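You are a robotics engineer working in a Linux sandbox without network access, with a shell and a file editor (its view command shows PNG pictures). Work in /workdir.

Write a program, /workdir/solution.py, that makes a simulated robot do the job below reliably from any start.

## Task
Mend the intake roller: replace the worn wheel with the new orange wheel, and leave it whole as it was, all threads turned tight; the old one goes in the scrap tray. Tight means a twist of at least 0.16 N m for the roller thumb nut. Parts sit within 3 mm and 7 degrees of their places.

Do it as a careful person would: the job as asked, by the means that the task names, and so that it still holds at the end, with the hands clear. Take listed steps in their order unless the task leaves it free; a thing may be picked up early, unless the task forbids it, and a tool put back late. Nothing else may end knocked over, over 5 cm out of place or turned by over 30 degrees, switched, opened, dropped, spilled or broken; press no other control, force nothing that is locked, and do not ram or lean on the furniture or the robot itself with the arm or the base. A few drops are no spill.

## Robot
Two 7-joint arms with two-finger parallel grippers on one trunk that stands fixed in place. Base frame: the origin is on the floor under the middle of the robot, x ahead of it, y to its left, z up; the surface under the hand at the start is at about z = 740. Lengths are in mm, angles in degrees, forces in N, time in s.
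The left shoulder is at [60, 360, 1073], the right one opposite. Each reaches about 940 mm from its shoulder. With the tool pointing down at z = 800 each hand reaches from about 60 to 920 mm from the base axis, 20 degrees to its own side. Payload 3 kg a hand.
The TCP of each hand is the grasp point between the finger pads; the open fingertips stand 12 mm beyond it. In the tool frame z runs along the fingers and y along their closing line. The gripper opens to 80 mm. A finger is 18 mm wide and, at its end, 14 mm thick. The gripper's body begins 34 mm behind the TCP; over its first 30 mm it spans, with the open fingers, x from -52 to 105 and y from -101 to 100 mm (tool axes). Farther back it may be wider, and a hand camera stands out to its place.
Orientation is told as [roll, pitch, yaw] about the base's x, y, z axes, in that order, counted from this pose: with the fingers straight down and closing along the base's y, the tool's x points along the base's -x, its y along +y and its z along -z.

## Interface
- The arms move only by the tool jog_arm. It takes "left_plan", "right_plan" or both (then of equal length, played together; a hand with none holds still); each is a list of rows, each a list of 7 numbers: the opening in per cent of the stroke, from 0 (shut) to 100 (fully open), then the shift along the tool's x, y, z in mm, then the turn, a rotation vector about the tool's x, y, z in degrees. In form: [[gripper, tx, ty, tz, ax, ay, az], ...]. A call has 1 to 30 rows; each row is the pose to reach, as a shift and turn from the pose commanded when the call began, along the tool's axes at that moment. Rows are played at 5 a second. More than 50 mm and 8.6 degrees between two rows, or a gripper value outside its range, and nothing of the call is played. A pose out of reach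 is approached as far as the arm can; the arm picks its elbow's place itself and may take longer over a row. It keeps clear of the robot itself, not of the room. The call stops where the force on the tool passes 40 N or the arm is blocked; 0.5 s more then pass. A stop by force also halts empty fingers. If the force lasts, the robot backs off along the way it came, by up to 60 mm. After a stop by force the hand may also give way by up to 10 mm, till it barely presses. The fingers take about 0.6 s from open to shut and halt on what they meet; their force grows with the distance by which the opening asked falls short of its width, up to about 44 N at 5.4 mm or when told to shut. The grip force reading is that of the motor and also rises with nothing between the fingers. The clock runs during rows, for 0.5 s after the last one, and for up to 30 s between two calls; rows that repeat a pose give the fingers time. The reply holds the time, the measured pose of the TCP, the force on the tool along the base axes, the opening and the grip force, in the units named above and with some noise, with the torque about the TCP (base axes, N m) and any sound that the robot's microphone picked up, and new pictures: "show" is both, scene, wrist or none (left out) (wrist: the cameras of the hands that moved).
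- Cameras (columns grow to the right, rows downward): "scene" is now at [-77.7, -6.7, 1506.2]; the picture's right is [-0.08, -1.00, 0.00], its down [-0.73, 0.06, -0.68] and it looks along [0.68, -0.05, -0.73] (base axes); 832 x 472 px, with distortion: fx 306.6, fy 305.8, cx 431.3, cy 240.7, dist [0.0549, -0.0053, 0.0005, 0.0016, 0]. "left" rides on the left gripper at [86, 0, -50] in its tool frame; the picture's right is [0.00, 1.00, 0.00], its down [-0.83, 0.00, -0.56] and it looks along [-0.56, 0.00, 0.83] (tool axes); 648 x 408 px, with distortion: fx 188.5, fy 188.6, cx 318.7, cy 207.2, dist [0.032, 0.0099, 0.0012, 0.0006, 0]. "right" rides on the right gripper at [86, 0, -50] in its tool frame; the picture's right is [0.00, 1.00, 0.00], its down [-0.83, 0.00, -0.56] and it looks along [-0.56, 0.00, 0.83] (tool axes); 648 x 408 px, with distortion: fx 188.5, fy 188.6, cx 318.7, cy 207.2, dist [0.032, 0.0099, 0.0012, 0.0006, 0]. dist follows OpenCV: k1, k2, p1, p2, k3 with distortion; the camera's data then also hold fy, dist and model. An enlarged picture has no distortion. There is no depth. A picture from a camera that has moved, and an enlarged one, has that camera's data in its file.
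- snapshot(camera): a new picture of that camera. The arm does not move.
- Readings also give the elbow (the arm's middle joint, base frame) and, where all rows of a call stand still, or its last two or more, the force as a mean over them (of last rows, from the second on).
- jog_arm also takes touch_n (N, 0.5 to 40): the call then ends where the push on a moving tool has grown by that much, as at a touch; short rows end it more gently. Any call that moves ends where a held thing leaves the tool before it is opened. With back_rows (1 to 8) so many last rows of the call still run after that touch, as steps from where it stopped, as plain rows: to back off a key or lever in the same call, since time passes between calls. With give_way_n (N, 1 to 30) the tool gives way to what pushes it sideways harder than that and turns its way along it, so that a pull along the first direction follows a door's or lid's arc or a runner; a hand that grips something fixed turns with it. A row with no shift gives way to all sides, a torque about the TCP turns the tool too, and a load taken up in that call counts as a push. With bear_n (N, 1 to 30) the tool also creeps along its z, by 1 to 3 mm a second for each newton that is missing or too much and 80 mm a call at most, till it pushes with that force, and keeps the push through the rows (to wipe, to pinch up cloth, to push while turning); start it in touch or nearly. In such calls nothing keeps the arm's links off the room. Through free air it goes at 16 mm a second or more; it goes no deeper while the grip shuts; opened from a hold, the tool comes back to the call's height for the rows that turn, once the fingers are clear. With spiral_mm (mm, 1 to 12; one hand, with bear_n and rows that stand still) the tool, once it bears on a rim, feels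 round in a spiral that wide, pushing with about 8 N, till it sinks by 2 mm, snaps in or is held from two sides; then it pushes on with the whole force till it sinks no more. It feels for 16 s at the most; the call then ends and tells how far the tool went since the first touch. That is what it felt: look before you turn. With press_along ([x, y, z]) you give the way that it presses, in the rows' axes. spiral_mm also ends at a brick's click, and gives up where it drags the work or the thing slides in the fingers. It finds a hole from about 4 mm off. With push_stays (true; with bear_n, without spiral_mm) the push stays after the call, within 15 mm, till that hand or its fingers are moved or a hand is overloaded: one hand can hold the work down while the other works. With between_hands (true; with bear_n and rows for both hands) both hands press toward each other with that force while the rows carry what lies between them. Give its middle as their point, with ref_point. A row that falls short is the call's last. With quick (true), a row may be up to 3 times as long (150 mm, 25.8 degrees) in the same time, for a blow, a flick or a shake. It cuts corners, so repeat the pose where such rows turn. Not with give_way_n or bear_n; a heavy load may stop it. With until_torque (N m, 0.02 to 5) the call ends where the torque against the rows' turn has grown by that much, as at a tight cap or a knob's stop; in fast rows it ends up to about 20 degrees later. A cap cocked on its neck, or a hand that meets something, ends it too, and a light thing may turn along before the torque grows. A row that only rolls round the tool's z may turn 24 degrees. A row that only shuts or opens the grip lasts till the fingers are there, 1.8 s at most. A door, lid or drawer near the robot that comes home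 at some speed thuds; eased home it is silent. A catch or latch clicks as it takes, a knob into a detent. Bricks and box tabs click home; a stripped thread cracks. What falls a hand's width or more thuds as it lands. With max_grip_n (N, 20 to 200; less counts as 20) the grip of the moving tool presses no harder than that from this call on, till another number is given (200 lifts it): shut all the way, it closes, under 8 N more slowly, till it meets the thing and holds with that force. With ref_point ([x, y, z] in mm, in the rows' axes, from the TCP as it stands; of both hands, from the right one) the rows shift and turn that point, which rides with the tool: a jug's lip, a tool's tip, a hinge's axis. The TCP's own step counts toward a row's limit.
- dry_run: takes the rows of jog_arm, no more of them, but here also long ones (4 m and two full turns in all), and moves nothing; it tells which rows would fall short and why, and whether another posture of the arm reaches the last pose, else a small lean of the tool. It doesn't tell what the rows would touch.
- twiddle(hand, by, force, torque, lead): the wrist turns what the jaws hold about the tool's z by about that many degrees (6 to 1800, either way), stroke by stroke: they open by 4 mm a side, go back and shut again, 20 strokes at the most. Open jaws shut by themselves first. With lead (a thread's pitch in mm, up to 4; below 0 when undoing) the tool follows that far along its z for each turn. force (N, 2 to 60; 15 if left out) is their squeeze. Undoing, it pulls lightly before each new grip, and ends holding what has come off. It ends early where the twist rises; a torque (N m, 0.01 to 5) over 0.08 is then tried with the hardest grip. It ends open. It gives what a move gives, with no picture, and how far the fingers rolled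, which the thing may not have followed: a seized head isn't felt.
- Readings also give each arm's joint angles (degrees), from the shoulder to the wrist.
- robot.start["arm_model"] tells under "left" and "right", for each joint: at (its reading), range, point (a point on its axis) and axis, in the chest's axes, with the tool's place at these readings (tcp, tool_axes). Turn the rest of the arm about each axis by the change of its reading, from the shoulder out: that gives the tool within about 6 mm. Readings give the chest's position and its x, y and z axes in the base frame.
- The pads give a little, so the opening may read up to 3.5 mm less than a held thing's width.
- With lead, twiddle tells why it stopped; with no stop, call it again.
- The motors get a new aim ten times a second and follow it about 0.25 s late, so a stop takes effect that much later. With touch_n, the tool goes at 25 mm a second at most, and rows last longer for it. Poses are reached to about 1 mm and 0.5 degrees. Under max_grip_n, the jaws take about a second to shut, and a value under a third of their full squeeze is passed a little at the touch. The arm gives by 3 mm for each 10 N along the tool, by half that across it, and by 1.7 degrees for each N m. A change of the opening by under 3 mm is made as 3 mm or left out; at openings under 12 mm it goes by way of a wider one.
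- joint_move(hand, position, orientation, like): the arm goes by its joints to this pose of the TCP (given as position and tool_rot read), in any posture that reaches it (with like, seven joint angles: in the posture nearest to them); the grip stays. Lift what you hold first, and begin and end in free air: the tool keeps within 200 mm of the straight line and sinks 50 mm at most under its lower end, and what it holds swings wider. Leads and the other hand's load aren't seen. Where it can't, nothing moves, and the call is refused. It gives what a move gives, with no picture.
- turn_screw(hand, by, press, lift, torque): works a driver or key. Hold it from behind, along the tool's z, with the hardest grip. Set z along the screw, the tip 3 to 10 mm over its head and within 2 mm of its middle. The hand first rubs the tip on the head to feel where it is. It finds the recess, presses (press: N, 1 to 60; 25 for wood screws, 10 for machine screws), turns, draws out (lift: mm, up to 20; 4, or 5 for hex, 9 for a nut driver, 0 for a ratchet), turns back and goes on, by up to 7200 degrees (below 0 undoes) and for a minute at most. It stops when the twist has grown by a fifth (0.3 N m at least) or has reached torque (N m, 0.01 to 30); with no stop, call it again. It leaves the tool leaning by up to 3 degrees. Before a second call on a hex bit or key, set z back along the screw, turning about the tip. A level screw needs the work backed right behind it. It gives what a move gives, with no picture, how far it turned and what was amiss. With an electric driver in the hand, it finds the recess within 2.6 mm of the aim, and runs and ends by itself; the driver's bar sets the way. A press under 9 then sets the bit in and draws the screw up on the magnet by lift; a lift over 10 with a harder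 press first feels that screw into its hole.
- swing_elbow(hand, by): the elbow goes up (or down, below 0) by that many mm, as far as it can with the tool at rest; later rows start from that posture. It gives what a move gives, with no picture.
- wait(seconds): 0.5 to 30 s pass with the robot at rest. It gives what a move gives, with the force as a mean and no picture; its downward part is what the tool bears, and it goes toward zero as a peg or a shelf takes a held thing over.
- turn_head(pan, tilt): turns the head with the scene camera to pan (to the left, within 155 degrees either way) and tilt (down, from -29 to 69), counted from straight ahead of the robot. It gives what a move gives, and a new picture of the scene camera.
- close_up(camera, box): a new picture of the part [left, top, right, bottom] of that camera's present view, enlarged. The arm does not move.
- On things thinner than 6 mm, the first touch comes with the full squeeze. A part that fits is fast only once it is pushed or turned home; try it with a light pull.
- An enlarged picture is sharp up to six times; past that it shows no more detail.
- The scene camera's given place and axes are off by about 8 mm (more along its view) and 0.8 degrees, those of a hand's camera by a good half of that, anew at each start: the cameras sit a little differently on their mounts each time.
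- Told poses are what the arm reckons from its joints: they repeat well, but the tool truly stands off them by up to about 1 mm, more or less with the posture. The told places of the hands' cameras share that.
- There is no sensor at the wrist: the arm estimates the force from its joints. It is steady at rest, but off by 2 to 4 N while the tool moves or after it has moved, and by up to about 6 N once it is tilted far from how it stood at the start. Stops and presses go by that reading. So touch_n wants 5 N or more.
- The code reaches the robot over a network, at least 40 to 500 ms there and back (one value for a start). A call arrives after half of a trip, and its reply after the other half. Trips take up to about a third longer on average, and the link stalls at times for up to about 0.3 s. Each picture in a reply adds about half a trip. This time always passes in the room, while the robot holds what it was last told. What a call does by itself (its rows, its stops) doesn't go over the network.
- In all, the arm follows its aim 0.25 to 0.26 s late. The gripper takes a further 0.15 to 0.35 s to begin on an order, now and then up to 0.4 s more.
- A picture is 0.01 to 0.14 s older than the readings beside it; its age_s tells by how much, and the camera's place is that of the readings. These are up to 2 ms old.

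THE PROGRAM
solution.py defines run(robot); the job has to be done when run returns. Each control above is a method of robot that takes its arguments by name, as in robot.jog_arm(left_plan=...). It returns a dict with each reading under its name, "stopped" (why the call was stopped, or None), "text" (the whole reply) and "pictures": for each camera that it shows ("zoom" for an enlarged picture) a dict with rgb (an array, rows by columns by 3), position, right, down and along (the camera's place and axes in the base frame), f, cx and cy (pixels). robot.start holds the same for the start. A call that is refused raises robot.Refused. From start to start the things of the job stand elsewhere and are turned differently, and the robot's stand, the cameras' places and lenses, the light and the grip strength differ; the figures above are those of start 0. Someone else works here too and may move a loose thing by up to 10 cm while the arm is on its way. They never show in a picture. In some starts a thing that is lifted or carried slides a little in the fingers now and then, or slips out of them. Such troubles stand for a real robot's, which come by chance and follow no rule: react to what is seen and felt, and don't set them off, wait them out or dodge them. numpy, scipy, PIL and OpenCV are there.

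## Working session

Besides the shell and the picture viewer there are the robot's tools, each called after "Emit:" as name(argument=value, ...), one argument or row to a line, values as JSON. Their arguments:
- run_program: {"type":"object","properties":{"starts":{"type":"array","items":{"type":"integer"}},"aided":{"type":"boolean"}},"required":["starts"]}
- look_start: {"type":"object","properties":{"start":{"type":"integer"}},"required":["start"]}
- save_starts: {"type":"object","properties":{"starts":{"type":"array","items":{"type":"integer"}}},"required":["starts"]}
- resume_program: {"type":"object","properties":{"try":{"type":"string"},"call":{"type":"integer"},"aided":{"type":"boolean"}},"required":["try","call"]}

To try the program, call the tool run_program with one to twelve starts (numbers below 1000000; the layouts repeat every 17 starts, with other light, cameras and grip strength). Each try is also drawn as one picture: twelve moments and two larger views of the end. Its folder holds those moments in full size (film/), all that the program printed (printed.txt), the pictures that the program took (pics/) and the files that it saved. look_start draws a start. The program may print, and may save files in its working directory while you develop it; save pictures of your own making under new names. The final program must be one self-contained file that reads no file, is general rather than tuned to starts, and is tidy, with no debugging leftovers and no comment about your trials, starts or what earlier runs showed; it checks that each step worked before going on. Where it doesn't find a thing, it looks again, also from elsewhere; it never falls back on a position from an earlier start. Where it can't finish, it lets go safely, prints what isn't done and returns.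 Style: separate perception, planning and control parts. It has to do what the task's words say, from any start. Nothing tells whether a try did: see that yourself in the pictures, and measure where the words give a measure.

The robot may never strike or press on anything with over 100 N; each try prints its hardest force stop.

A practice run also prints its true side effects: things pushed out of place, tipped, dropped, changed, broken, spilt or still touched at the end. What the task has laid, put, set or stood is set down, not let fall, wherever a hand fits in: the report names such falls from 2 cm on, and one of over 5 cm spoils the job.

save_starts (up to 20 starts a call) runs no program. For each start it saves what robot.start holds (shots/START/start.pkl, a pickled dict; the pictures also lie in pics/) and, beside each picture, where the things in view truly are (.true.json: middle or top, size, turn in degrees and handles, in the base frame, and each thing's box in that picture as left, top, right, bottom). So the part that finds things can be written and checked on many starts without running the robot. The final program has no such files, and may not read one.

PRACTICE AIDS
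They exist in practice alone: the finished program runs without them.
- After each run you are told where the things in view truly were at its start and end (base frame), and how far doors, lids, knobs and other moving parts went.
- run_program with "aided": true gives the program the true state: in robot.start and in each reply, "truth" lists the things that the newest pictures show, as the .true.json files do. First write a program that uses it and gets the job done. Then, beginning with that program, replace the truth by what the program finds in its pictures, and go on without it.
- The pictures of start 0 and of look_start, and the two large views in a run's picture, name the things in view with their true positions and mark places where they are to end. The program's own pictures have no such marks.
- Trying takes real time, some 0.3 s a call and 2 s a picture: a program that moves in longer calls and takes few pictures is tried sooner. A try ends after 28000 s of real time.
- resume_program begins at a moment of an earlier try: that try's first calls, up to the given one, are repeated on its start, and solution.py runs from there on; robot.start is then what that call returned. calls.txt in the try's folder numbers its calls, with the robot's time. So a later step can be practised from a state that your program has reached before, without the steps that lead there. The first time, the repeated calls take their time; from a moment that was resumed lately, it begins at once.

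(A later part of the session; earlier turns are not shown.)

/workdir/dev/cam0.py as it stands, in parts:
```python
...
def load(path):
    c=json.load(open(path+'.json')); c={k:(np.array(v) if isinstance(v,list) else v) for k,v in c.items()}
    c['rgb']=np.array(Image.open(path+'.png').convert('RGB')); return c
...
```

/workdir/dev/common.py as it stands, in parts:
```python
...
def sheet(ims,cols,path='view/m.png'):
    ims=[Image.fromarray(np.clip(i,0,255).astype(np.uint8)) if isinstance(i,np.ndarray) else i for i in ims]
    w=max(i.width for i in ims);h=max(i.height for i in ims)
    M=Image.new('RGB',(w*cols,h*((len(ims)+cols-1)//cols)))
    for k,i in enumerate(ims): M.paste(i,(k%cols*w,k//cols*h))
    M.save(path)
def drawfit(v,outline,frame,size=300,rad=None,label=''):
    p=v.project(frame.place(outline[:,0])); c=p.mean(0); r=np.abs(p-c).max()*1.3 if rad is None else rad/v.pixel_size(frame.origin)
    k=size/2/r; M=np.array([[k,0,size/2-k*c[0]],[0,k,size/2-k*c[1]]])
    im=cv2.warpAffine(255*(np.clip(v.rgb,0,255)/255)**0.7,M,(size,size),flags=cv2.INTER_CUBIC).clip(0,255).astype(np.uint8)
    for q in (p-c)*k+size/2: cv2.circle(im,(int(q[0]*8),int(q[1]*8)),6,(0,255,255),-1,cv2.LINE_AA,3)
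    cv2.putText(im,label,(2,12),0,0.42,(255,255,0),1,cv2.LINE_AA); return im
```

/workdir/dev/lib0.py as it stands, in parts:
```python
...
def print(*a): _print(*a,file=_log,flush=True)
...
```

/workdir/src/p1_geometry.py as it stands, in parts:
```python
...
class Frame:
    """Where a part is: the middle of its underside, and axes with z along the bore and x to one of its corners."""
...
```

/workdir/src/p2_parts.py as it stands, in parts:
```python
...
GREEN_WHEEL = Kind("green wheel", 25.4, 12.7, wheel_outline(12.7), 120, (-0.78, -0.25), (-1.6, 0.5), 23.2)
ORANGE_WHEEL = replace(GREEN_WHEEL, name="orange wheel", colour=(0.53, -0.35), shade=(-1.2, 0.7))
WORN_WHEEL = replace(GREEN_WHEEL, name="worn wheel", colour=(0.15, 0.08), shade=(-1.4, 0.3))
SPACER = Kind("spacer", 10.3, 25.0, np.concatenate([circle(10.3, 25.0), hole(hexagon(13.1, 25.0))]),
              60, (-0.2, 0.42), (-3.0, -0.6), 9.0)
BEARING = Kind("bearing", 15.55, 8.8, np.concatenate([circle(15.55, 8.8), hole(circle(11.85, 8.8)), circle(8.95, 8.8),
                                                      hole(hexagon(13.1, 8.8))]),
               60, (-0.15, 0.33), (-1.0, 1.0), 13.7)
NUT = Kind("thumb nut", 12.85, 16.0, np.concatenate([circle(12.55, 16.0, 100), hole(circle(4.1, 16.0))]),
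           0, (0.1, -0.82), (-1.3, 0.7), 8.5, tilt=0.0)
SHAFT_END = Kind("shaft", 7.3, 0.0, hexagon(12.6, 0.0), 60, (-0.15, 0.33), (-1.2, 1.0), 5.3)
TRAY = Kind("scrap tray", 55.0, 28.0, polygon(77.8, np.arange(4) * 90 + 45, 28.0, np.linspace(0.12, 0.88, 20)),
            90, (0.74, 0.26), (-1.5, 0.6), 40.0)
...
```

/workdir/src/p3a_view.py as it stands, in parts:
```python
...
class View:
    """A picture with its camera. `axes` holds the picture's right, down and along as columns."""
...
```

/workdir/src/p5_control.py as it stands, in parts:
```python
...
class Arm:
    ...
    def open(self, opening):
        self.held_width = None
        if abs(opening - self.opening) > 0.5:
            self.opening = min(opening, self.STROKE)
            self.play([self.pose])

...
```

Emit:
run_program(
  starts=[3,13,5,11],
  aided=true,
)

```text
start 3: the program ran to its end; ended at 525 s after 360 calls; force stops 0; side effects: none; picture: runs/016_start3/film.png
truly, at the start (base frame, mm): roller pulley middle [655.0, -130.0, 787.0], turned -90.0 degrees; roller spacer middle [655.0, -130.0, 807.0], turned -90.0 degrees; green wheel middle [655.0, -130.0, 826.0], turned -90.0 degrees; roller spacer middle [655.0, -130.0, 845.0], turned -90.0 degrees; orange wheel middle [679.0, -308.0, 746.0], turned -87.0 degrees; roller spacer middle [655.0, -130.0, 882.0], turned -90.0 degrees; green wheel middle [655.0, -130.0, 901.0], turned -90.0 degrees; roller spacer middle [655.0, -130.0, 920.0], turned -90.0 degrees; roller bearing middle [655.0, -130.0, 937.0], turned -90.0 degrees; roller thumb nut middle [655.0, -130.0, 950.0], turned -90.0 degrees; worn wheel middle [655.0, -130.0, 864.0], turned -90.0 degrees; rol scrap top [626.0, 61.0, 744.0], turned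 -97.0 degrees
truly, at the end (base frame, mm): roller pulley middle [655.0, -130.0, 787.0], turned -90.0 degrees; green wheel middle [655.0, -130.0, 826.0], turned -90.0 degrees; roller spacer middle [655.0, -130.0, 845.0], turned -90.0 degrees; orange wheel middle [655.0, -130.0, 863.0], turned -90.0 degrees; roller spacer middle [655.0, -130.0, 882.0], turned -90.0 degrees; green wheel middle [655.0, -130.0, 901.0], turned -90.0 degrees; roller spacer middle [655.0, -130.0, 920.0], turned -90.0 degrees; roller bearing middle [655.0, -130.0, 937.0], turned -88.0 degrees; roller thumb nut middle [655.0, -130.0, 950.0], turned 143.0 degrees; worn wheel middle [629.0, 58.0, 750.0], turned -96.0 degrees; rol scrap top [627.0, 60.0, 744.0], turned -97.0 degrees; scrap tray middle [627.0, 60.0, 754.0], turned -97.0 degrees; roller leaflet middle [1011.0, -76.0, 873.0], turned -90.0 degrees; fuse pack middle [655.0, 175.0, 749.0], turned -4.0 degrees; orange breaker middle [653.0, -460.0, 764.0], turned 0.0 degrees; orange breaker middle [613.0, -460.0, 764.0], turned 0.0 degrees
truly, parts that move: green spares carton right front ear turns from 90 (shut) to 0 (open) degrees: -0 at the start, -0 to -0 on the way, -0 at the end; green spares carton right lid wing turns from 90 (shut) to 0 (open) degrees: 0 at the start, 0 to 0 on the way, 0 at the end; green spares carton right side turns from 90 (shut) to 0 (open) degrees: 0 at the start, 0 to 0 on the way, 0 at the end

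start 13: the program ran to its end; ended at 290 s after 186 calls; force stops 0; side effects: rol worn is still touched; picture: runs/016_start13/film.png
truly, at the start (base frame, mm): roller pulley middle [505.0, -30.0, 787.0], turned -90.0 degrees; green wheel middle [505.0, -30.0, 826.0], turned -90.0 degrees; orange wheel middle [524.0, -225.0, 746.0], turned -149.0 degrees; green wheel middle [505.0, -30.0, 901.0], turned -90.0 degrees; roller spacer middle [505.0, -30.0, 920.0], turned -90.0 degrees; roller bearing middle [505.0, -30.0, 937.0], turned -90.0 degrees; roller thumb nut middle [505.0, -30.0, 950.0], turned -90.0 degrees; worn wheel middle [505.0, -30.0, 864.0], turned -90.0 degrees; rol scrap top [549.0, 145.0, 744.0], turned -100.0 degrees; scrap tray middle [549.0, 145.0, 754.0], turned -100.0 degrees; fuse pack middle [505.0, 275.0, 749.0], turned -4.0 degrees; green spares carton right lid wing middle [614.0, 367.0, 741.0], turned to 0.0 degrees (shut 90.0, open 0.0)
truly, at the end (base frame, mm): roller bearing middle [505.0, -30.0, 775.0], turned -90.0 degrees; roller pulley middle [505.0, -30.0, 787.0], turned -90.0 degrees; green wheel middle [505.0, -30.0, 826.0], turned -90.0 degrees; roller spacer middle [505.0, -30.0, 845.0], turned -90.0 degrees; orange wheel middle [524.0, -225.0, 746.0], turned -149.0 degrees; roller spacer middle [406.0, 130.0, 752.0], turned -90.0 degrees; green wheel middle [403.0, -211.0, 746.0], turned -151.0 degrees; roller spacer middle [386.0, -10.0, 752.0], turned -89.0 degrees; roller bearing middle [405.0, -90.0, 745.0], turned -110.0 degrees; roller thumb nut middle [423.0, 72.0, 747.0], turned 10.0 degrees; worn wheel middle [549.0, 142.0, 757.0], turned -50.0 degrees; rol scrap top [549.0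, 145.0, 744.0], turned -100.0 degrees; scrap tray middle [549.0, 145.0, 754.0], turned -100.0 degrees; fuse pack middle [505.0, 275.0, 749.0], turned -4.0 degrees; shim tin middle [395.0, 275.0, 749.0], turned -102.0 degrees; green spares carton right back ear middle [533.0, 357.0, 741.0], turned to 0.0 degrees (shut 90.0, open 0.0)
truly, parts that move: green spares carton right lid wing turns from 90 (shut) to 0 (open) degrees: 0 at the start, 0 to 0 on the way, 0 at the end; green spares carton right side turns from 90 (shut) to 0 (open) degrees: 0 at the start, 0 to 0 on the way, 0 at the end; green spares carton right front ear turns from 90 (shut) to 0 (open) degrees: -0 at the start, -0 to -0 on the way, -0 at the end; green spares carton right back ear turns from 90 (shut) to 0 (open) degrees: 0 at the start, 0 to 0 on the way, 0 at the end

start 5: the program ran to its end; ended at 275 s after 196 calls; force stops 0; side effects: rol worn is still touched; picture: runs/016_start5/film.png
truly, at the start (base frame, mm): roller pulley middle [555.0, -80.0, 787.0], turned -90.0 degrees; green wheel middle [555.0, -80.0, 826.0], turned -90.0 degrees; orange wheel middle [519.0, -229.0, 746.0], turned -177.0 degrees; green wheel middle [555.0, -80.0, 901.0], turned -90.0 degrees; roller spacer middle [555.0, -80.0, 920.0], turned -90.0 degrees; roller bearing middle [555.0, -80.0, 937.0], turned -90.0 degrees; roller thumb nut middle [555.0, -80.0, 950.0], turned -90.0 degrees; worn wheel middle [555.0, -80.0, 864.0], turned -90.0 degrees; rol scrap top [673.0, -29.0, 744.0], turned -17.0 degrees; orange breaker middle [553.0, -410.0, 764.0], turned 0.0 degrees; orange breaker middle [513.0, -410.0, 764.0], turned 0.0 degrees; relay middle [609.0, -410.0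, 765.0], turned 0.0 degrees; green breaker middle [473.0, -410.0, 764.0], turned 0.0 degrees; yellow breaker middle [433.0, -410.0, 764.0], turned 0.0 degrees; breaker holder middle [505.0, -410.0, 749.0], turned 0.0 degrees; orange breaker middle [393.0, -410.0, 764.0], turned 0.0 degrees
truly, at the end (base frame, mm): roller pulley middle [555.0, -80.0, 787.0], turned -90.0 degrees; green wheel middle [555.0, -80.0, 826.0], turned -90.0 degrees; roller spacer middle [555.0, -80.0, 845.0], turned -90.0 degrees; orange wheel middle [519.0, -229.0, 746.0], turned -177.0 degrees; roller spacer middle [475.0, 80.0, 752.0], turned -90.0 degrees; green wheel middle [554.0, 59.0, 746.0], turned -70.0 degrees; roller spacer middle [434.0, -60.0, 752.0], turned -90.0 degrees; roller bearing middle [455.0, -141.0, 745.0], turned -110.0 degrees; roller thumb nut middle [477.0, 19.0, 747.0], turned 10.0 degrees; worn wheel middle [671.0, -26.0, 760.0], turned 40.0 degrees; rol scrap top [673.0, -29.0, 744.0], turned -17.0 degrees; scrap tray middle [673.0, -29.0, 754.0], turned -17.0 degrees; roller leaflet middle [903.0, -40.0, 873.0], turned -96.0 degrees; fuse pack middle [555.0, 225.0, 749.0], turned -4.0 degrees; shim tin middle [445.0, 225.0, 749.0], turned -102.0 degrees; green spares carton right lid wing middle [664.0, 317.0, 741.0], turned to 0.0 degrees (shut 90.0, open 0.0)
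truly, parts that move: green spares carton right side turns from 90 (shut) to 0 (open) degrees: 0 at the start, 0 to 0 on the way, 0 at the end; green spares carton right front ear turns from 90 (shut) to 0 (open) degrees: -0 at the start, -0 to -0 on the way, -0 at the end; green spares carton right back ear turns from 90 (shut) to 0 (open) degrees: 0 at the start, 0 to 0 on the way, 0 at the end; green spares carton right lid wing turns from 90 (shut) to 0 (open) degrees: 0 at the start, 0 to 0 on the way, 0 at the end

start 11: the program ran to its end; ended at 425 s after 264 calls; force stops 0; side effects: none; picture: runs/016_start11/film.png
truly, at the start (base frame, mm): roller pulley middle [605.0, -30.0, 787.0], turned -90.0 degrees; green wheel middle [605.0, -30.0, 826.0], turned -90.0 degrees; orange wheel middle [542.0, -182.0, 746.0], turned 154.0 degrees; roller spacer middle [605.0, -30.0, 882.0], turned -90.0 degrees; green wheel middle [605.0, -30.0, 901.0], turned -90.0 degrees; roller spacer middle [605.0, -30.0, 920.0], turned -90.0 degrees; roller bearing middle [605.0, -30.0, 937.0], turned -90.0 degrees; roller thumb nut middle [605.0, -30.0, 950.0], turned -90.0 degrees; worn wheel middle [605.0, -30.0, 864.0], turned -90.0 degrees; rol scrap top [533.0, 106.0, 744.0], turned -88.0 degrees; shim tin middle [495.0, 275.0, 749.0], turned -102.0 degrees; scrap tray middle [533.0, 106.0, 754.0], turned -88.0 degrees; fuse pack middle [605.0, 275.0, 749.0], turned -4.0 degrees; green spares carton right front ear middle [465.0, 357.0, 741.0], turned to -0.0 degrees (shut 90.0, open 0.0); green spares carton right side middle [550.0, 357.0, 741.0], turned to 0.0 degrees (shut 90.0, open 0.0); green breaker middle [523.0, -360.0, 764.0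], turned 0.0 degrees
truly, at the end (base frame, mm): roller pulley middle [605.0, -30.0, 787.0], turned -90.0 degrees; green wheel middle [605.0, -30.0, 826.0], turned -90.0 degrees; orange wheel middle [605.0, -30.0, 863.0], turned 150.0 degrees; roller spacer middle [605.0, -30.0, 882.0], turned -90.0 degrees; green wheel middle [605.0, -30.0, 901.0], turned -90.0 degrees; roller spacer middle [857.0, -341.0, 752.0], turned 29.0 degrees; roller bearing middle [444.0, -109.0, 745.0], turned -128.0 degrees; roller thumb nut middle [486.0, -51.0, 747.0], turned 10.0 degrees; worn wheel middle [533.0, 104.0, 750.0], turned -20.0 degrees; rol scrap top [533.0, 106.0, 744.0], turned -88.0 degrees; scrap tray middle [533.0, 106.0, 754.0], turned -88.0 degrees; roller leaflet middle [862.0, -21.0, 873.0], turned -88.0 degrees; fuse pack middle [605.0, 275.0, 749.0], turned -4.0 degrees; orange breaker middle [603.0, -360.0, 764.0], turned 0.0 degrees; orange breaker middle [563.0, -360.0, 764.0], turned 0.0 degrees; relay middle [659.0, -360.0, 765.0], turned 0.0 degrees
truly, parts that move: green spares carton right front ear turns from 90 (shut) to 0 (open) degrees: -0 at the start, -0 to -0 on the way, -0 at the end; green spares carton right side turns from 90 (shut) to 0 (open) degrees: 0 at the start, 0 to 0 on the way, 0 at the end; green spares carton right back ear turns from 90 (shut) to 0 (open) degrees: 0 at the start, 0 to 0 on the way, 0 at the end
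```

```bash
cd /workdir && cat runs/016_start3/log.txt | cut -c1-190
```

```text
[0] t=0 STEP find the roller, the new wheel and the tray
[4] t=7.0 nut thumb nut [ 663.  -129.   926.5] yaw 0.0 lean 0.0 share 0.81 err [  8.    1.  -15.5] yaw -30.0 true tilt 0 
[7] t=11.4 nut thumb nut [ 652.6 -122.7  925.8] yaw 0.0 lean 0.0 share 0.91 err [ -2.4   7.3 -16.2] yaw -30.0 true tilt 0 
[10] t=14.5 nut thumb nut [ 662.4 -139.9  928.4] yaw -0.0 lean 0.0 share 0.82 err [  7.4  -9.9 -13.6] yaw 30.0 true tilt 0 
[13] t=16.5 nut thumb nut [ 656.3 -130.9  942.3] yaw -0.0 lean 0.0 share 0.86 err [ 1.3 -0.9  0.3] yaw 30.0 true tilt 0 
[16] t=20.2 nut thumb nut [ 655.7 -130.7  941.6] yaw 0.0 lean 0.0 share 0.83 err [ 0.7 -0.7 -0.4] yaw -30.0 true tilt 0 
[19] t=22.8 nut thumb nut [ 656.2 -130.4  943.2] yaw -0.0 lean 0.0 share 0.86 err [ 1.2 -0.4  1.2] yaw 30.0 true tilt 0 
[22] t=26.6 inspect orange wheel [ 679.1 -309.   738.9] yaw 32.8 lean 0.0 share 1.00 err [ 0.1 -1.  -0.8] yaw -0.2 true tilt 0 
[28] t=32.6 inspect scrap tray [626.5  61.3 737.4] yaw -6.9 lean 0.0 share 0.90 err [0.5 0.3 7.4] yaw 0.1 true tilt None 
[28] t=32.6 STEP take off the thumb nut
   foot [ 655.7 -130.6  741.3] mount [  9.4  -2.  -15.8  -0.2  -0.5   0.2] right
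   plan for_strokes [ 655.7 -130.6  959.   408.     0.     0. ] [85.4, 151.2, 24.9, 90.5, 566.9] 0.2s
[37] t=52.8 pull 0.0
[44] t=64.0 pull 0.0
[53] t=77.2 pull 0.0
[60] t=88.2 pull 0.0
[69] t=101.3 pull 0.0
[78] t=114.0 pull 0.0
[87] t=127.6 pull 0.0
[94] t=138.9 pull 2.3
[96] t=139.9 hold thumb nut [ 656.1 -130.7  978.4] yaw -71.6 lean 0.2 share 0.98 err [ 0.2 -0.7 -1.6] yaw -7.6 true tilt 0 moved [ 0.4  0.2 -2. ] w 24.6
   plan parking [ 575.7 -230.6  757.8  363.     0.     0. ] [63.6, 28.9, 26.6, 79.3, 77.2] 0.6s
[101] t=147.9 inspect thumb nut [ 577.7 -231.3  739.4] yaw -116.8 lean 0.0 share 0.95 err [ 0.7 -0.3  0.4] yaw -7.8 true tilt 0 
[101] t=147.9 STEP take off the bearing
   plan at_shaft [ 654.7 -130.4  950.2  353.1   45.     0. ] [21.0, 28.4, 41.3, 65.3, 139.8] 0.1s
[112] t=160.2 hold bearing [ 655.7 -131.1  978.7] yaw 27.9 lean 1.2 share 0.99 err [ 0.7 -0.1  0.1] yaw -2.1 true tilt 0 moved [-0.4 -0.1 -1.1] w 30.6
   plan parking [554.7 -70.4 757.8 353.1  45.    0. ] [55.5, 24.3, 40.2, 60.1, 56.5] 0.2s
[117] t=167.1 inspect bearing [556.2 -69.3 740.6] yaw 30.2 lean 0.0 share 1.00 err [ 0.2 -0.3  0. ] yaw 0.2 true tilt 0 
[117] t=167.1 STEP take off the spacer
   plan at_shaft [ 654.7 -130.3  925.4  343.3   45.     0. ] [9.8, 31.8, 38.9, 79.0, 65.2] 0.2s
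[120] t=170.2 inspect shaft [ 655.7 -130.6  940.7] yaw 29.9 lean 0.0 share 0.98  
[129] t=179.7 hold spacer [ 656.3 -131.4  978.6] yaw 30.0 lean 0.6 share 0.94 err [ 1.2 -0.3  1.1] yaw -0.0 true tilt 0 moved [ 0.1 -0.2 -0.9] w 20.2
   plan parking [ 535.1 -149.7  757.8  303.3   45.     0. ] [66.5, 20.8, 45.1, 74.3, 66.0] 0.2s
[134] t=187.0 inspect spacer [ 536.  -150.9  741.5] yaw -10.2 lean 0.0 share 0.99 err [ 1.  -0.9  2. ] yaw -0.2 true tilt 0 
[134] t=187.0 STEP take off the green wheel
   plan at_shaft [ 655.  -129.8  912.7  313.5   45.     0. ] [8.5, 30.7, 45.1, 104.8, 56.6] 0.2s
[145] t=199.8 hold green wheel [ 656.  -130.6  977.5] yaw 29.6 lean 0.5 share 1.00 err [ 0.9 -0.6 -1.2] yaw -0.4 true tilt 0 moved [ 0.3 -0.3 -1.9] w 49.7
   plan parking [775.  -29.8 757.8 313.5  45.    0. ] [109.4, 24.3, 23.9, 61.7, 67.0] 0.2s
[150] t=207.0 inspect green wheel [776.4 -29.7 739.4] yaw 29.8 lean 0.0 share 1.00 err [ 0.4 -0.7 -0.3] yaw -0.2 true tilt 0 
[150] t=207.0 STEP take off the spacer
   plan at_shaft [ 655.5 -129.6  887.7  283.3   45.     0. ] [7.9, 25.8, 34.2, 92.9, 52.4] 0.2s
[161] t=222.0 hold spacer [ 656.7 -131.4  979.5] yaw 29.9 lean 1.4 share 0.98 err [ 1.4 -0.3  1. ] yaw -0.1 true tilt 0 moved [ 1.4 -1.1 -0.7] w 20.2
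   plan parking [514.9 -10.  757.8 323.3  45.    0. ] [104.5, 22.0, 50.5, 86.7, 61.2] 0.2s
[166] t=229.6 inspect spacer [516.2  -8.7 741.3] yaw 70.5 lean 0.0 share 0.99 err [ 1.2 -0.7  1.8] yaw 0.5 true tilt 0 
[166] t=229.6 STEP put the worn wheel in the scrap tray
   plan at_shaft [ 655.  -129.8  875.   313.1   45.     0. ] [7.5, 42.4, 53.4, 106.2, 49.7] 0.2s
[171] t=235.6 inspect scrap tray [626.7  60.3 738.6] yaw -7.0 lean 0.0 share 0.86 err [ 0.7 -0.7  8.6] yaw 0.0 true tilt None 
   plan at_shaft [ 655.  -129.8  875.   313.1   45.     0. ] [3.9, 35.6, 61.4, 106.2, 25.9] 0.1s
[180] t=248.3 hold worn wheel [ 655.5 -129.9  978.8] yaw 30.0 lean 0.6 share 0.96 err [ 0.4  0.1 -0.8] yaw 0.0 true tilt 0 moved [-1.1  1.1 -1.3] w 49.7
   plan dropping [629.   55.8 769.8 303.1  28.    0. ] [87.0, 10.1, 35.4, 82.8, 51.4] 0.2s
[185] t=257.3 inspect worn wheel [629.5  58.  743. ] yaw 23.4 lean 0.0 share 1.00 err [ 0.5 -0.  -0.6] yaw -0.6 true tilt 0 
[185] t=257.3 STEP put on the orange wheel
   plan fitting [ 655.  -129.8  875.   310.1   45.     0. ] [22.5, 24.3, 52.7, 94.7, 149.8] 0.4s
[188] t=262.9 inspect orange wheel [ 679.6 -309.   738.8] yaw 32.8 lean 0.0 share 1.00 err [ 0.6 -1.  -0.9] yaw -0.2 true tilt 0 
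[193] t=269.6 hold orange wheel [ 680.4 -309.1  977.9] yaw 32.9 lean 0.1 share 0.98 err [ 0.4 -0.1 -0.8] yaw -0.1 true tilt 0 moved [ 0.   0.1 -2.2] w 49.7
[197] t=273.6 hold orange wheel [ 656.4 -130.9  978.7] yaw 29.7 lean 1.1 share 1.00 err [ 0.2  0.1 -1. ] yaw -0.3 true tilt 1 moved [ 1.  -1.   0.9] w 49.7
[201] t=278.8 felt 78.6
   [205] t=292.6 TEXT the right tool went since the first touch: [-0.9, 2.2, -79.5]
[205] t=292.6 spiral [-0.5  1.5  0.1 -0.3  0.4  0. ]
[206] t=293.7 felt -2.4
[209] t=296.5 inspect orange wheel [ 656.  -130.4  856.4] yaw 29.8 lean 0.0 share 0.85 err [ 1.  -0.4 -1.2] yaw -0.2 true tilt 0 
[209] t=296.5 STEP put on the spacer
   plan fitting [ 655.5 -129.6  887.7  279.4   45.     0. ] [16.6, 20.4, 50.4, 90.4, 110.9] 0.4s
[211] t=299.9 inspect spacer [515.6  -8.5 741.2] yaw 70.9 lean 0.0 share 0.98 err [ 0.6 -0.5  1.7] yaw 0.9 true tilt 0 
[217] t=308.3 hold spacer [514.5  -8.3 978.3] yaw 69.9 lean 1.0 share 0.98 err [ 0.7 -0.4 -0.2] yaw -0.1 true tilt 0 moved [-0.5  0.7 -0.6] w 20.4
[221] t=312.4 hold spacer [ 656.7 -130.8  980.6] yaw 29.6 lean 1.1 share 0.99 err [ 0.5 -0.7  1.1] yaw -0.4 true tilt 0 moved [ 0.7 -2.2  1.4] w 20.4
[223] t=318.7 felt -0.4
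[226] t=321.3 inspect spacer [ 656.  -130.7  873. ] yaw 29.5 lean 0.0 share 0.60 err [ 1.  -0.7  3.5] yaw -0.5 true tilt 0 
[226] t=321.3 STEP put on the green wheel
   plan fitting [ 654.9 -129.9  912.7  320.1   45.     0. ] [19.2, 22.5, 27.2, 72.0, 127.8] 0.2s
[229] t=325.8 inspect green wheel [776.4 -30.  738.7] yaw 29.8 lean 0.0 share 1.00 err [ 0.4 -1.  -1. ] yaw -0.2 true tilt 0 
[234] t=332.7 hold green wheel [775.5 -30.2 977.2] yaw 29.8 lean 0.5 share 0.96 err [ 0.6 -0.2 -1.4] yaw -0.2 true tilt 0 moved [-0.8  0.9 -1.8] w 49.7
[237] t=335.7 hold green wheel [ 655.  -129.8  978. ] yaw 30.2 lean 0.2 share 0.98 err [-0.  -0.8 -0.6] yaw 0.2 true tilt 0 moved [ 0.6 -1.2  0.6] w 49.7
[241] t=341.4 felt 40.1
   [245] t=351.7 TEXT the right tool went since the first touch: [-0.7, 0.6, -43.3] | stopped in row 3 (right hand): it sank and bears again, or is held from two sides; the commanded pose is
[245] t=351.7 spiral [-1.2  1.8 -2.9 -0.   0.4  0.1]
[246] t=352.5 felt -2.9
[249] t=355.1 inspect green wheel [ 655.5 -130.7  893.9] yaw 29.7 lean 0.0 share 0.88 err [ 0.5 -0.7 -0.8] yaw -0.3 true tilt 0 
[249] t=355.1 STEP put on the spacer
   plan fitting [ 654.7 -130.2  925.4  340.2   45.     0. ] [19.2, 21.5, 46.6, 80.8, 128.2] 0.3s
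[251] t=358.2 inspect spacer [ 536.1 -151.1  741.4] yaw -9.7 lean 0.0 share 1.00 err [ 1.1 -1.1  1.9] yaw 0.3 true tilt 0 
[257] t=366.4 hold spacer [ 537.1 -150.7  979.4] yaw -10.5 lean 1.9 share 1.00 err [ 0.8 -0.   0.9] yaw -0.5 true tilt 0 moved [0.4 1.6 0. ] w 20.4
[260] t=369.6 hold spacer [ 655.5 -129.9  980.2] yaw 30.1 lean 1.5 share 0.91 err [ 1.3 -0.2  0.7] yaw 0.1 true tilt 0 moved [ 1.2 -1.5  1. ] w 20.4
[263] t=374.0 felt 28.4
   [266] t=380.6 TEXT the right tool went since the first touch: [-0.2, 0.6, -30.4] | stopped in row 3 (right hand): it sank and bears again, or is held from two sides; the commanded pose is
[266] t=380.6 spiral [-0.8  1.7 -1.3  0.3  0.3 -0.1]
[267] t=381.4 felt -1.5
[270] t=383.9 inspect spacer [ 656.  -130.4  909.4] yaw 30.9 lean 0.0 share 0.75 err [ 1.  -0.4  1.9] yaw 0.9 true tilt 0 
[270] t=383.9 STEP put on the bearing
   plan fitting [ 654.7 -130.4  950.2  350.1   45.     0. ] [17.8, 22.4, 40.8, 65.8, 118.9] 0.3s
[273] t=388.2 inspect bearing [556.5 -69.7 740.3] yaw 30.1 lean 0.0 share 1.00 err [ 0.5 -0.7 -0.3] yaw 0.1 true tilt 0 
[278] t=394.8 hold bearing [555.2 -70.2 978.2] yaw 29.8 lean 0.7 share 1.00 err [ 0.2 -0.2 -0.4] yaw -0.2 true tilt 0 moved [-1.1 -0.1 -1.1] w 30.6
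[282] t=398.5 hold bearing [ 654.6 -130.9  979.9] yaw 27.4 lean 1.3 share 0.99 err [0.7 0.1 0.3] yaw -1.6 true tilt 1 moved [ 1.1 -0.9  0.8] w 30.6
[286] t=404.2 felt -2.1
[289] t=406.6 inspect bearing [ 655.8 -130.5  933.8] yaw 31.1 lean 0.0 share 1.00 err [ 0.8 -0.5  1.2] yaw -0.9 true tilt 0 
[289] t=406.6 STEP screw on the thumb nut
   plan taking [ 577.7 -231.3  757.8  232.1    0.     0. ] [17.4, 24.7, 43.6, 75.1, 116.2] 0.1s
[291] t=412.0 inspect thumb nut [ 577.1 -231.6  740.1] yaw -116.8 lean 0.0 share 0.83 err [ 0.1 -0.6  1.1] yaw -7.8 true tilt 0 
[297] t=419.9 hold thumb nut [ 578.4 -232.2  977.6] yaw -116.6 lean 0.7 share 0.97 err [ 0.3 -1.1 -0.4] yaw -7.6 true tilt 0 moved [ 1.  -0.2 -2.8] w 25.0
   plan for_strokes [ 655.7 -130.6  959.   112.1    0.     0. ] [64.4, 27.4, 26.3, 89.6, 429.4] 0.2s
[301] t=427.3 hold thumb nut [ 655.9 -131.1  976.4] yaw 51.4 lean 1.0 share 0.96 err [ 0.9 -0.3 -0.6] yaw -8.6 true tilt 1 moved [ 1.5 -0.3 -0.3] w 25.0
[303] t=429.9 felt 11.7
[304] t=433.9 started [  -2.1    0.7    6.  -288.1    0.1    0.3]
[305] t=434.9 pull 0.0
   [350] t=512.7 TEXT stopped in row 9 (right hand): the torque grew by the amount asked; the commanded pose is now the measured one
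[350] t=512.7 stopped [  -1.6    0.4   -0.5 -176.3   -0.3   -0.1]
   [357] t=522.9 TEXT stopped in row 6 (right hand): the torque grew by the amount asked; the commanded pose is now the measured one
[357] t=522.9 tight [ -1.8   0.2  -0.5 -14.4  -0.3   0.3]
[360] t=525.0 inspect thumb nut [ 656.6 -130.1  943. ] yaw -0.0 lean 0.0 share 0.86 err [ 1.6 -0.1  1. ] yaw -23.0 true tilt 0 
END ok 525.0
```

```bash
cd /workdir && for s in 13 5; do echo == $s; grep -A30 "STEP put the worn" runs/016_start$s/log.txt | cut -c1-190 | head -16; tail -5 runs/016_start$s/moves.txt | cut -c1-220; done; echo == 11;  grep -v "^   plan" runs/016_start11/log.txt | cut -c1-190 | tail -42; cat runs/016_start11/printed.txt
```

```text
== 13
[170] t=264.5 STEP put the worn wheel in the scrap tray
   plan at_shaft [504.4 -27.7 874.7 260.8  45.    0. ] [6.7, 36.5, 49.2, 90.1, 44.8] 0.2s
[175] t=270.8 inspect scrap tray [546.6 143.5 737.7] yaw -10.4 lean 0.0 share 0.62 err [-2.4 -1.5  7.7] yaw -0.4 true tilt None 
   plan at_shaft [504.4 -27.7 874.7 260.8  45.    0. ] [6.1, 42.2, 35.1, 90.2, 40.5] 0.1s
[184] t=284.4 hold worn wheel [504.  -28.5 976.8] yaw 29.8 lean 0.4 share 0.96 err [ 0.1  1.4 -1.9] yaw -0.2 true tilt 0 moved [ 0.5  0.5 -3.2] w 49.7
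   plan dropping [548.1 141.1 771.8 300.8  28.    0. ] [76.2, 11.4, 37.1, 75.1, 49.2] 0.2s
END 186 289.9 Trouble('nothing met the part where it was to be set down')
Traceback (most recent call last):
  File "solution.py", line 1306, in run
    try: _run(spy); log('END ok',spy.t)
         ~~~~^^^^^
  File "solution.py", line 1254, in run
    step(*things)
    ~~~~^^^^^^^^^
  File "solution.py", line 1124, in scrap
    self.lower_until_touch(self.planner.dropping(self.hold, self.tray))
181 280.6 right 3 {'touch_n': 8.0} [504.8, -27.6, 875.0] [-0.3, 45.1, 80.5] F [-1.0, -0.8, 5.0] M [0.32, -0.25, 0.01] o 70.5 0.0 [22, 41, 28, 92, -38, 94, -16] False
182 282.6 right 1 {'max_grip_n': 30.0} [504.7, -27.6, 874.9] [-0.3, 45.1, 80.6] F [-1.0, -0.8, 5.0] M [0.32, -0.25, 0.0] o 49.7 26.4 [22, 41, 28, 92, -38, 94, -16] False
183 284.4 right 5 {} [503.7, -28.0, 996.5] [-0.2, 45.1, 80.6] F [-0.2, -0.7, 3.6] M [0.26, -0.11, 0.05] o 49.7 26.4 [21, 32, 31, 89, -35, 105, -21] False
185 288.4 right 13 {} [549.2, 142.1, 787.4] [-0.3, 28.1, 120.7] F [-0.6, -0.3, 2.7] M [0.14, -0.11, 0.04] o 49.7 25.7 [31, 60, 30, 74, -55, 73, -42] False
186 289.9 right 4 {'touch_n': 6.0} [549.3, 141.0, 768.4] [-0.3, 28.2, 120.7] F [0.2, -0.1, 6.1] M [0.15, -0.23, 0.15] o 49.7 26.7 [31, 62, 29, 73, -56, 72, -41] False
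== 5
[173] t=242.3 STEP put the worn wheel in the scrap tray
   plan at_shaft [554.8 -80.  874.9 287.7  45.    0. ] [6.5, 42.1, 58.7, 102.1, 43.6] 0.2s
[176] t=245.6 inspect scrap tray [680.7 -34.7 741.3] yaw -16.9 lean 0.0 share 0.44 err [ 7.7 -5.7 11.3] yaw 0.1 true tilt None 
[179] t=247.6 inspect scrap tray [671.5 -27.7 736.8] yaw -16.9 lean 0.0 share 0.53 err [-1.5  1.3  6.8] yaw 0.1 true tilt None 
[182] t=249.7 inspect scrap tray [675.1 -32.6 741.7] yaw -16.8 lean 0.0 share 0.54 err [ 2.1 -3.6 11.7] yaw 0.2 true tilt None 
[185] t=256.8 inspect scrap tray [671.3 -26.3 741.7] yaw -16.9 lean 0.0 share 0.70 err [-1.7  2.7 11.7] yaw 0.1 true tilt None 
   plan at_shaft [554.9 -81.9 874.9  77.7  45.    0. ] [4.6, 95.7, 39.3, 63.5, 30.5] 0.1s
[194] t=267.8 hold worn wheel [554.3 -81.3 976.2] yaw -90.6 lean 0.9 share 0.97 err [ 0.2 -1.4 -1.5] yaw 0.4 true tilt 1 moved [ 0.1 -0.5 -3.7] w 49.6
   plan dropping [665.8 -27.9 775.  207.7  18.    0. ] [124.1, 10.6, 32.2, 60.1, 123.9] 0.2s
END 196 275.1 Trouble('nothing met the part where it was to be set down')
Traceback (most recent call last):
  File "solution.py", line 1306, in run
    try: _run(spy); log('END ok',spy.t)
         ~~~~^^^^^
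  File "solution.py", line 1254, in run
    step(*things)
191 264.6 right 3 {'touch_n': 8.0} [554.9, -81.5, 875.8] [-0.1, 45.2, -102.3] F [1.6, -1.7, 1.3] M [0.37, -0.24, 0.19] o 70.4 0.1 [8, 19, 16, 129, 86, 29, 48] False
192 266.2 right 1 {'max_grip_n': 30.0} [554.6, -81.4, 875.8] [-0.1, 45.2, -102.3] F [1.4, -1.7, 1.1] M [0.38, -0.23, 0.19] o 49.6 28.2 [8, 19, 16, 129, 86, 30, 48] False
193 267.8 right 5 {} [554.0, -81.8, 996.4] [-0.2, 45.1, -102.4] F [0.7, -1.4, -1.1] M [0.28, -0.29, 0.02] o 49.6 27.6 [8, 3, 15, 133, 71, 36, 69] False
195 273.7 right 24 {} [665.5, -28.0, 789.0] [0.0, 17.8, 27.3] F [0.6, -0.2, -0.6] M [0.11, -0.01, -0.1] o 49.6 27.6 [18, 58, 15, 68, -13, 72, 7] False
196 275.1 right 4 {'touch_n': 6.0} [667.4, -27.9, 771.5] [0.0, 17.7, 27.3] F [1.2, 0.3, 4.7] M [-0.05, -0.19, -0.01] o 49.6 27.6 [18, 61, 15, 66, -13, 71, 7] False
== 11
[217] t=339.7 hold spacer [424.2  31.6 979.3] yaw 30.0 lean 1.8 share 1.00 err [0.3 0.2 0.8] yaw -0.0 true tilt 0 moved [0.  0.4 0.5] w 20.1
[221] t=344.3 hold spacer [605.6 -29.9 979.9] yaw 30.1 lean 2.2 share 0.99 err [ 0.7 -0.4  1.4] yaw 0.1 true tilt 0 moved [0.9 0.3 0.4] w 20.1
[225] t=350.3 felt 67.7
   [229] t=367.6 TEXT the right tool went since the first touch: [-0.3, -0.1, 0.1] | stopped in row 3 (right hand): it sank and bears again, or is held from two sides; the commanded pose is 
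[229] t=367.6 spiral [-1.   0.8  0.1 -0.3  0.1 -0.4]
[230] t=368.8 felt 0.1
[233] t=371.8 inspect spacer [605.2 -30.4 872.2] yaw 29.0 lean 0.0 share 0.59 err [ 0.2 -0.4  2.7] yaw -1.0 true tilt 0 
[233] t=371.8 STEP put on the green wheel
[236] t=376.9 inspect green wheel [ 665.5 -188.6  739.2] yaw 29.7 lean 0.0 share 1.00 err [-0.5 -0.6 -0.5] yaw -0.3 true tilt 0 
[241] t=384.4 hold green wheel [ 665.6 -188.4  977.4] yaw 32.3 lean 1.1 share 0.97 err [ 0.5 -0.5 -1.2] yaw -0.7 true tilt 1 moved [ 0.8  0.5 -1.2] w 49.9
[245] t=389.2 hold green wheel [606.2 -30.4 978.7] yaw 32.4 lean 1.2 share 1.00 err [ 0.2 -0.5 -1. ] yaw -0.6 true tilt 1 moved [ 1.  -0.3  0.5] w 49.9
[249] t=395.4 felt 40.8
   [251] t=405.1 TEXT the right tool went since the first touch: [-0.9, 0.4, -43.7] | stopped in row 3 (right hand): it sank and bears again, or is held from two sides; the commanded pose is
[251] t=405.1 spiral [-0.9  0.1 -2.2  0.3  0.   0.1]
[252] t=406.0 felt -2.3
[255] t=409.2 inspect green wheel [605.1 -30.5 893.9] yaw 30.2 lean 0.0 share 0.87 err [ 0.1 -0.5 -0.8] yaw -0.8 true tilt 0 
[255] t=409.2 STEP put on the spacer
[257] t=412.6 inspect spacer [ 664.5 -130.5  741. ] yaw -29.8 lean 0.0 share 1.00 err [ 0.5 -0.5  1.5] yaw 0.2 true tilt 0 
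[263] t=422.8 hold spacer [ 664.5 -131.6  979.7] yaw -29.6 lean 0.5 share 0.98 err [ 0.5 -0.5  0.2] yaw 0.4 true tilt 0 moved [ 1.  -1.1  1.2] w 20.5
   [264] t=424.8 TEXT heard: thud, thud | stopped in row 4 (right hand): the held thing left the tool; the commanded pose is now the measured one
END 264 424.8 Slipped('the part slipped out of the hand')
t call last):
  File "solution.py", line 1306, in run
    try: _run(spy); log('END ok',spy.t)
         ~~~~^^^^^
  File "solution.py", line 1254, in run
    step(*things)
    ~~~~^^^^^^^^^
  File "solution.py", line 1163, in put_on
    seated = self.fetch(part)
  File "solution.py", line 1155, in fetch
    self.travel(None if grip is None else self.planner.cruising(grip), settle=True)
    ~~~~~~~~~~~^^^^^^^^^^^^^^^^^^^^^^^^^^^^^^^^^^^^^^^^^^^^^^^^^^^^^^^^^^^^^^^^^^^^
  File "solution.py", line 903, in travel
    self.arm.move(*self.planner.route(self.arm.pose, goal), settle=settle)
    ~~~~~~~~~~~~~^^^^^^^^^^^^^^^^^^^^^^^^^^^^^^^^^^^^^^^^^^^^^^^^^^^^^^^^^
  File "solution.py", line 797, in move
    stopped = self.play(poses[first:first + 30])
  File "solution.py", line 786, in play
    raise Slipped("the part slipped out of the hand")
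<run_path>.Slipped: the part slipped out of the hand
```

View /workdir/runs/016_start11/film.png

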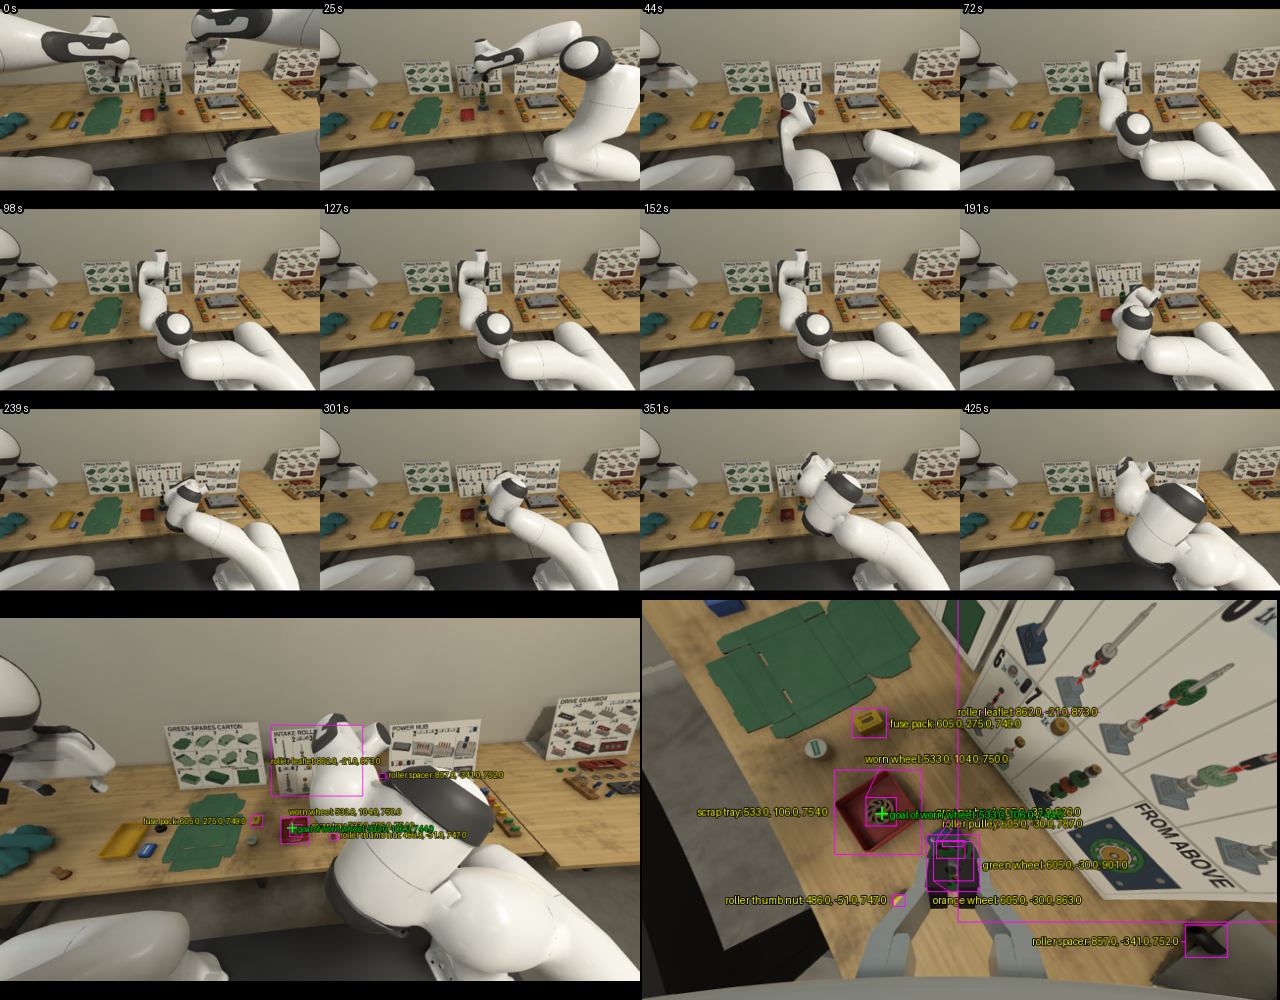

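```bash
cd /workdir && tail -4 runs/016_start11/moves.txt | cut -c1-220; ls runs/016_start11 runs/016_start11/film; cat runs/016_start11/printed.txt; grep -h "^\[.*hold" runs/016_start*/log.txt | awk '{print $0}' | sed 's/.*hold//' | sed 's/\[[^]]*\] yaw/ /' | cut -c1-150 | awk '{print}' | grep -v "lean 0\.\|lean 1\." 
```

```text
260 418.2 right 3 {'touch_n': 8.0} [664.4, -130.9, 756.5] [-0.2, 45.0, -125.0] F [0.0, 0.8, 2.0] M [-0.24, 0.0, 0.2] o 39.7 0.0 [72, 68, -58, 113, 132, 63, 63] False
261 420.1 right 1 {'max_grip_n': 30.0} [664.4, -130.9, 756.6] [-0.2, 45.0, -125.0] F [0.1, 0.8, 2.0] M [-0.23, 0.0, 0.19] o 20.5 26.8 [72, 68, -58, 113, 132, 63, 63] False
262 422.8 right 10 {} [663.0, -131.4, 995.0] [-0.2, 45.0, -125.0] F [-0.3, -0.9, -0.5] M [-0.06, -0.03, 0.1] o 20.5 26.6 [88, 50, -83, 121, 106, 65, 80] False
264 424.8 right 4 {} [605.3, -31.1, 995.8] [0.2, 45.3, -123.9] F [-0.2, -0.7, 1.9] M [-0.36, 0.09, 0.06] o 9.3 0.1 [104, 50, -84, 124, 109, 56, 86] True
runs/016_start11:
calls.txt
film
film.png
fits.pkl
log.txt
moves.txt
pics
printed.txt
solution.py

runs/016_start11/film:
00_0s.png
01_25s.png
02_44s.png
03_72s.png
04_98s.png
05_127s.png
06_152s.png
07_191s.png
08_239s.png
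09_301s.png
10_351s.png
11_425s.png
 spacer   30.1 lean 2.2 share 0.99 err [ 0.7 -0.4  1.4] yaw 0.1 true tilt 0 moved [0.9 0.3 0.4] w 20.1
```

```bash
cd /workdir && ls runs/016_start5/pics | head -8 && grep -n "close_up" runs/016_start5/calls.txt | head -3 && cat >> dev/common.py <<'E'
def fits_of(folder):
    F=pickle.load(open(folder+'/fits.pkl','rb'))
    zooms=sorted(glob.glob(folder+'/pics/*zoom*.png'))
    return F,zooms
E
python3 - <<'E'
exec(open('/workdir/dev/common.py').read())
F,z=fits_of('runs/016_start5'); print(len(F),len(z),z[:3],[f['n'] for f in F][:5])
E
```

```text
000_left.json
000_left.png
000_right.json
000_right.png
000_scene.json
000_scene.png
004_right.json
004_right.png
4:4 7.5 s close_up
7:7 12.1 s close_up
10:10 15.3 s close_up
26 26 ['runs/016_start5/pics/005_zoom.png', 'runs/016_start5/pics/008_zoom.png', 'runs/016_start5/pics/012_zoom.png'] [4, 7, 10, 13, 17]
```

```bash
cd /workdir && cat >> dev/common.py <<'E'
def load_fits(pat,pred=lambda f:True):
    out=[]
    for folder in sorted(glob.glob(pat)):
        try: F,z=fits_of(folder)
        except Exception: continue
        for f,p in zip(F,z):
            if pred(f):
                f['v']=View(rgb=np.asarray(Image.open(p).convert('RGB'),np.float32),**f['view']); f['folder']=folder; f['frame']=Frame(*f['fit'][:2]); out.append(f)
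    return out
KINDS={k.name:k for k in (GREEN_WHEEL,ORANGE_WHEEL,WORN_WHEEL,SPACER,BEARING,NUT,SHAFT_END,TRAY)}
E
python3 - <<'E'
exec(open('/workdir/dev/common.py').read())
L=load_fits('runs/016_*',lambda f:f['kind']=='scrap tray')
sheet([drawfit(f['v'],TRAY.outline,f['frame'],320,label=f"{f['folder'][-7:]} {f['fit'][2]:.2f}") for f in L[:12]],4)
E
```

```text
(no output)
```

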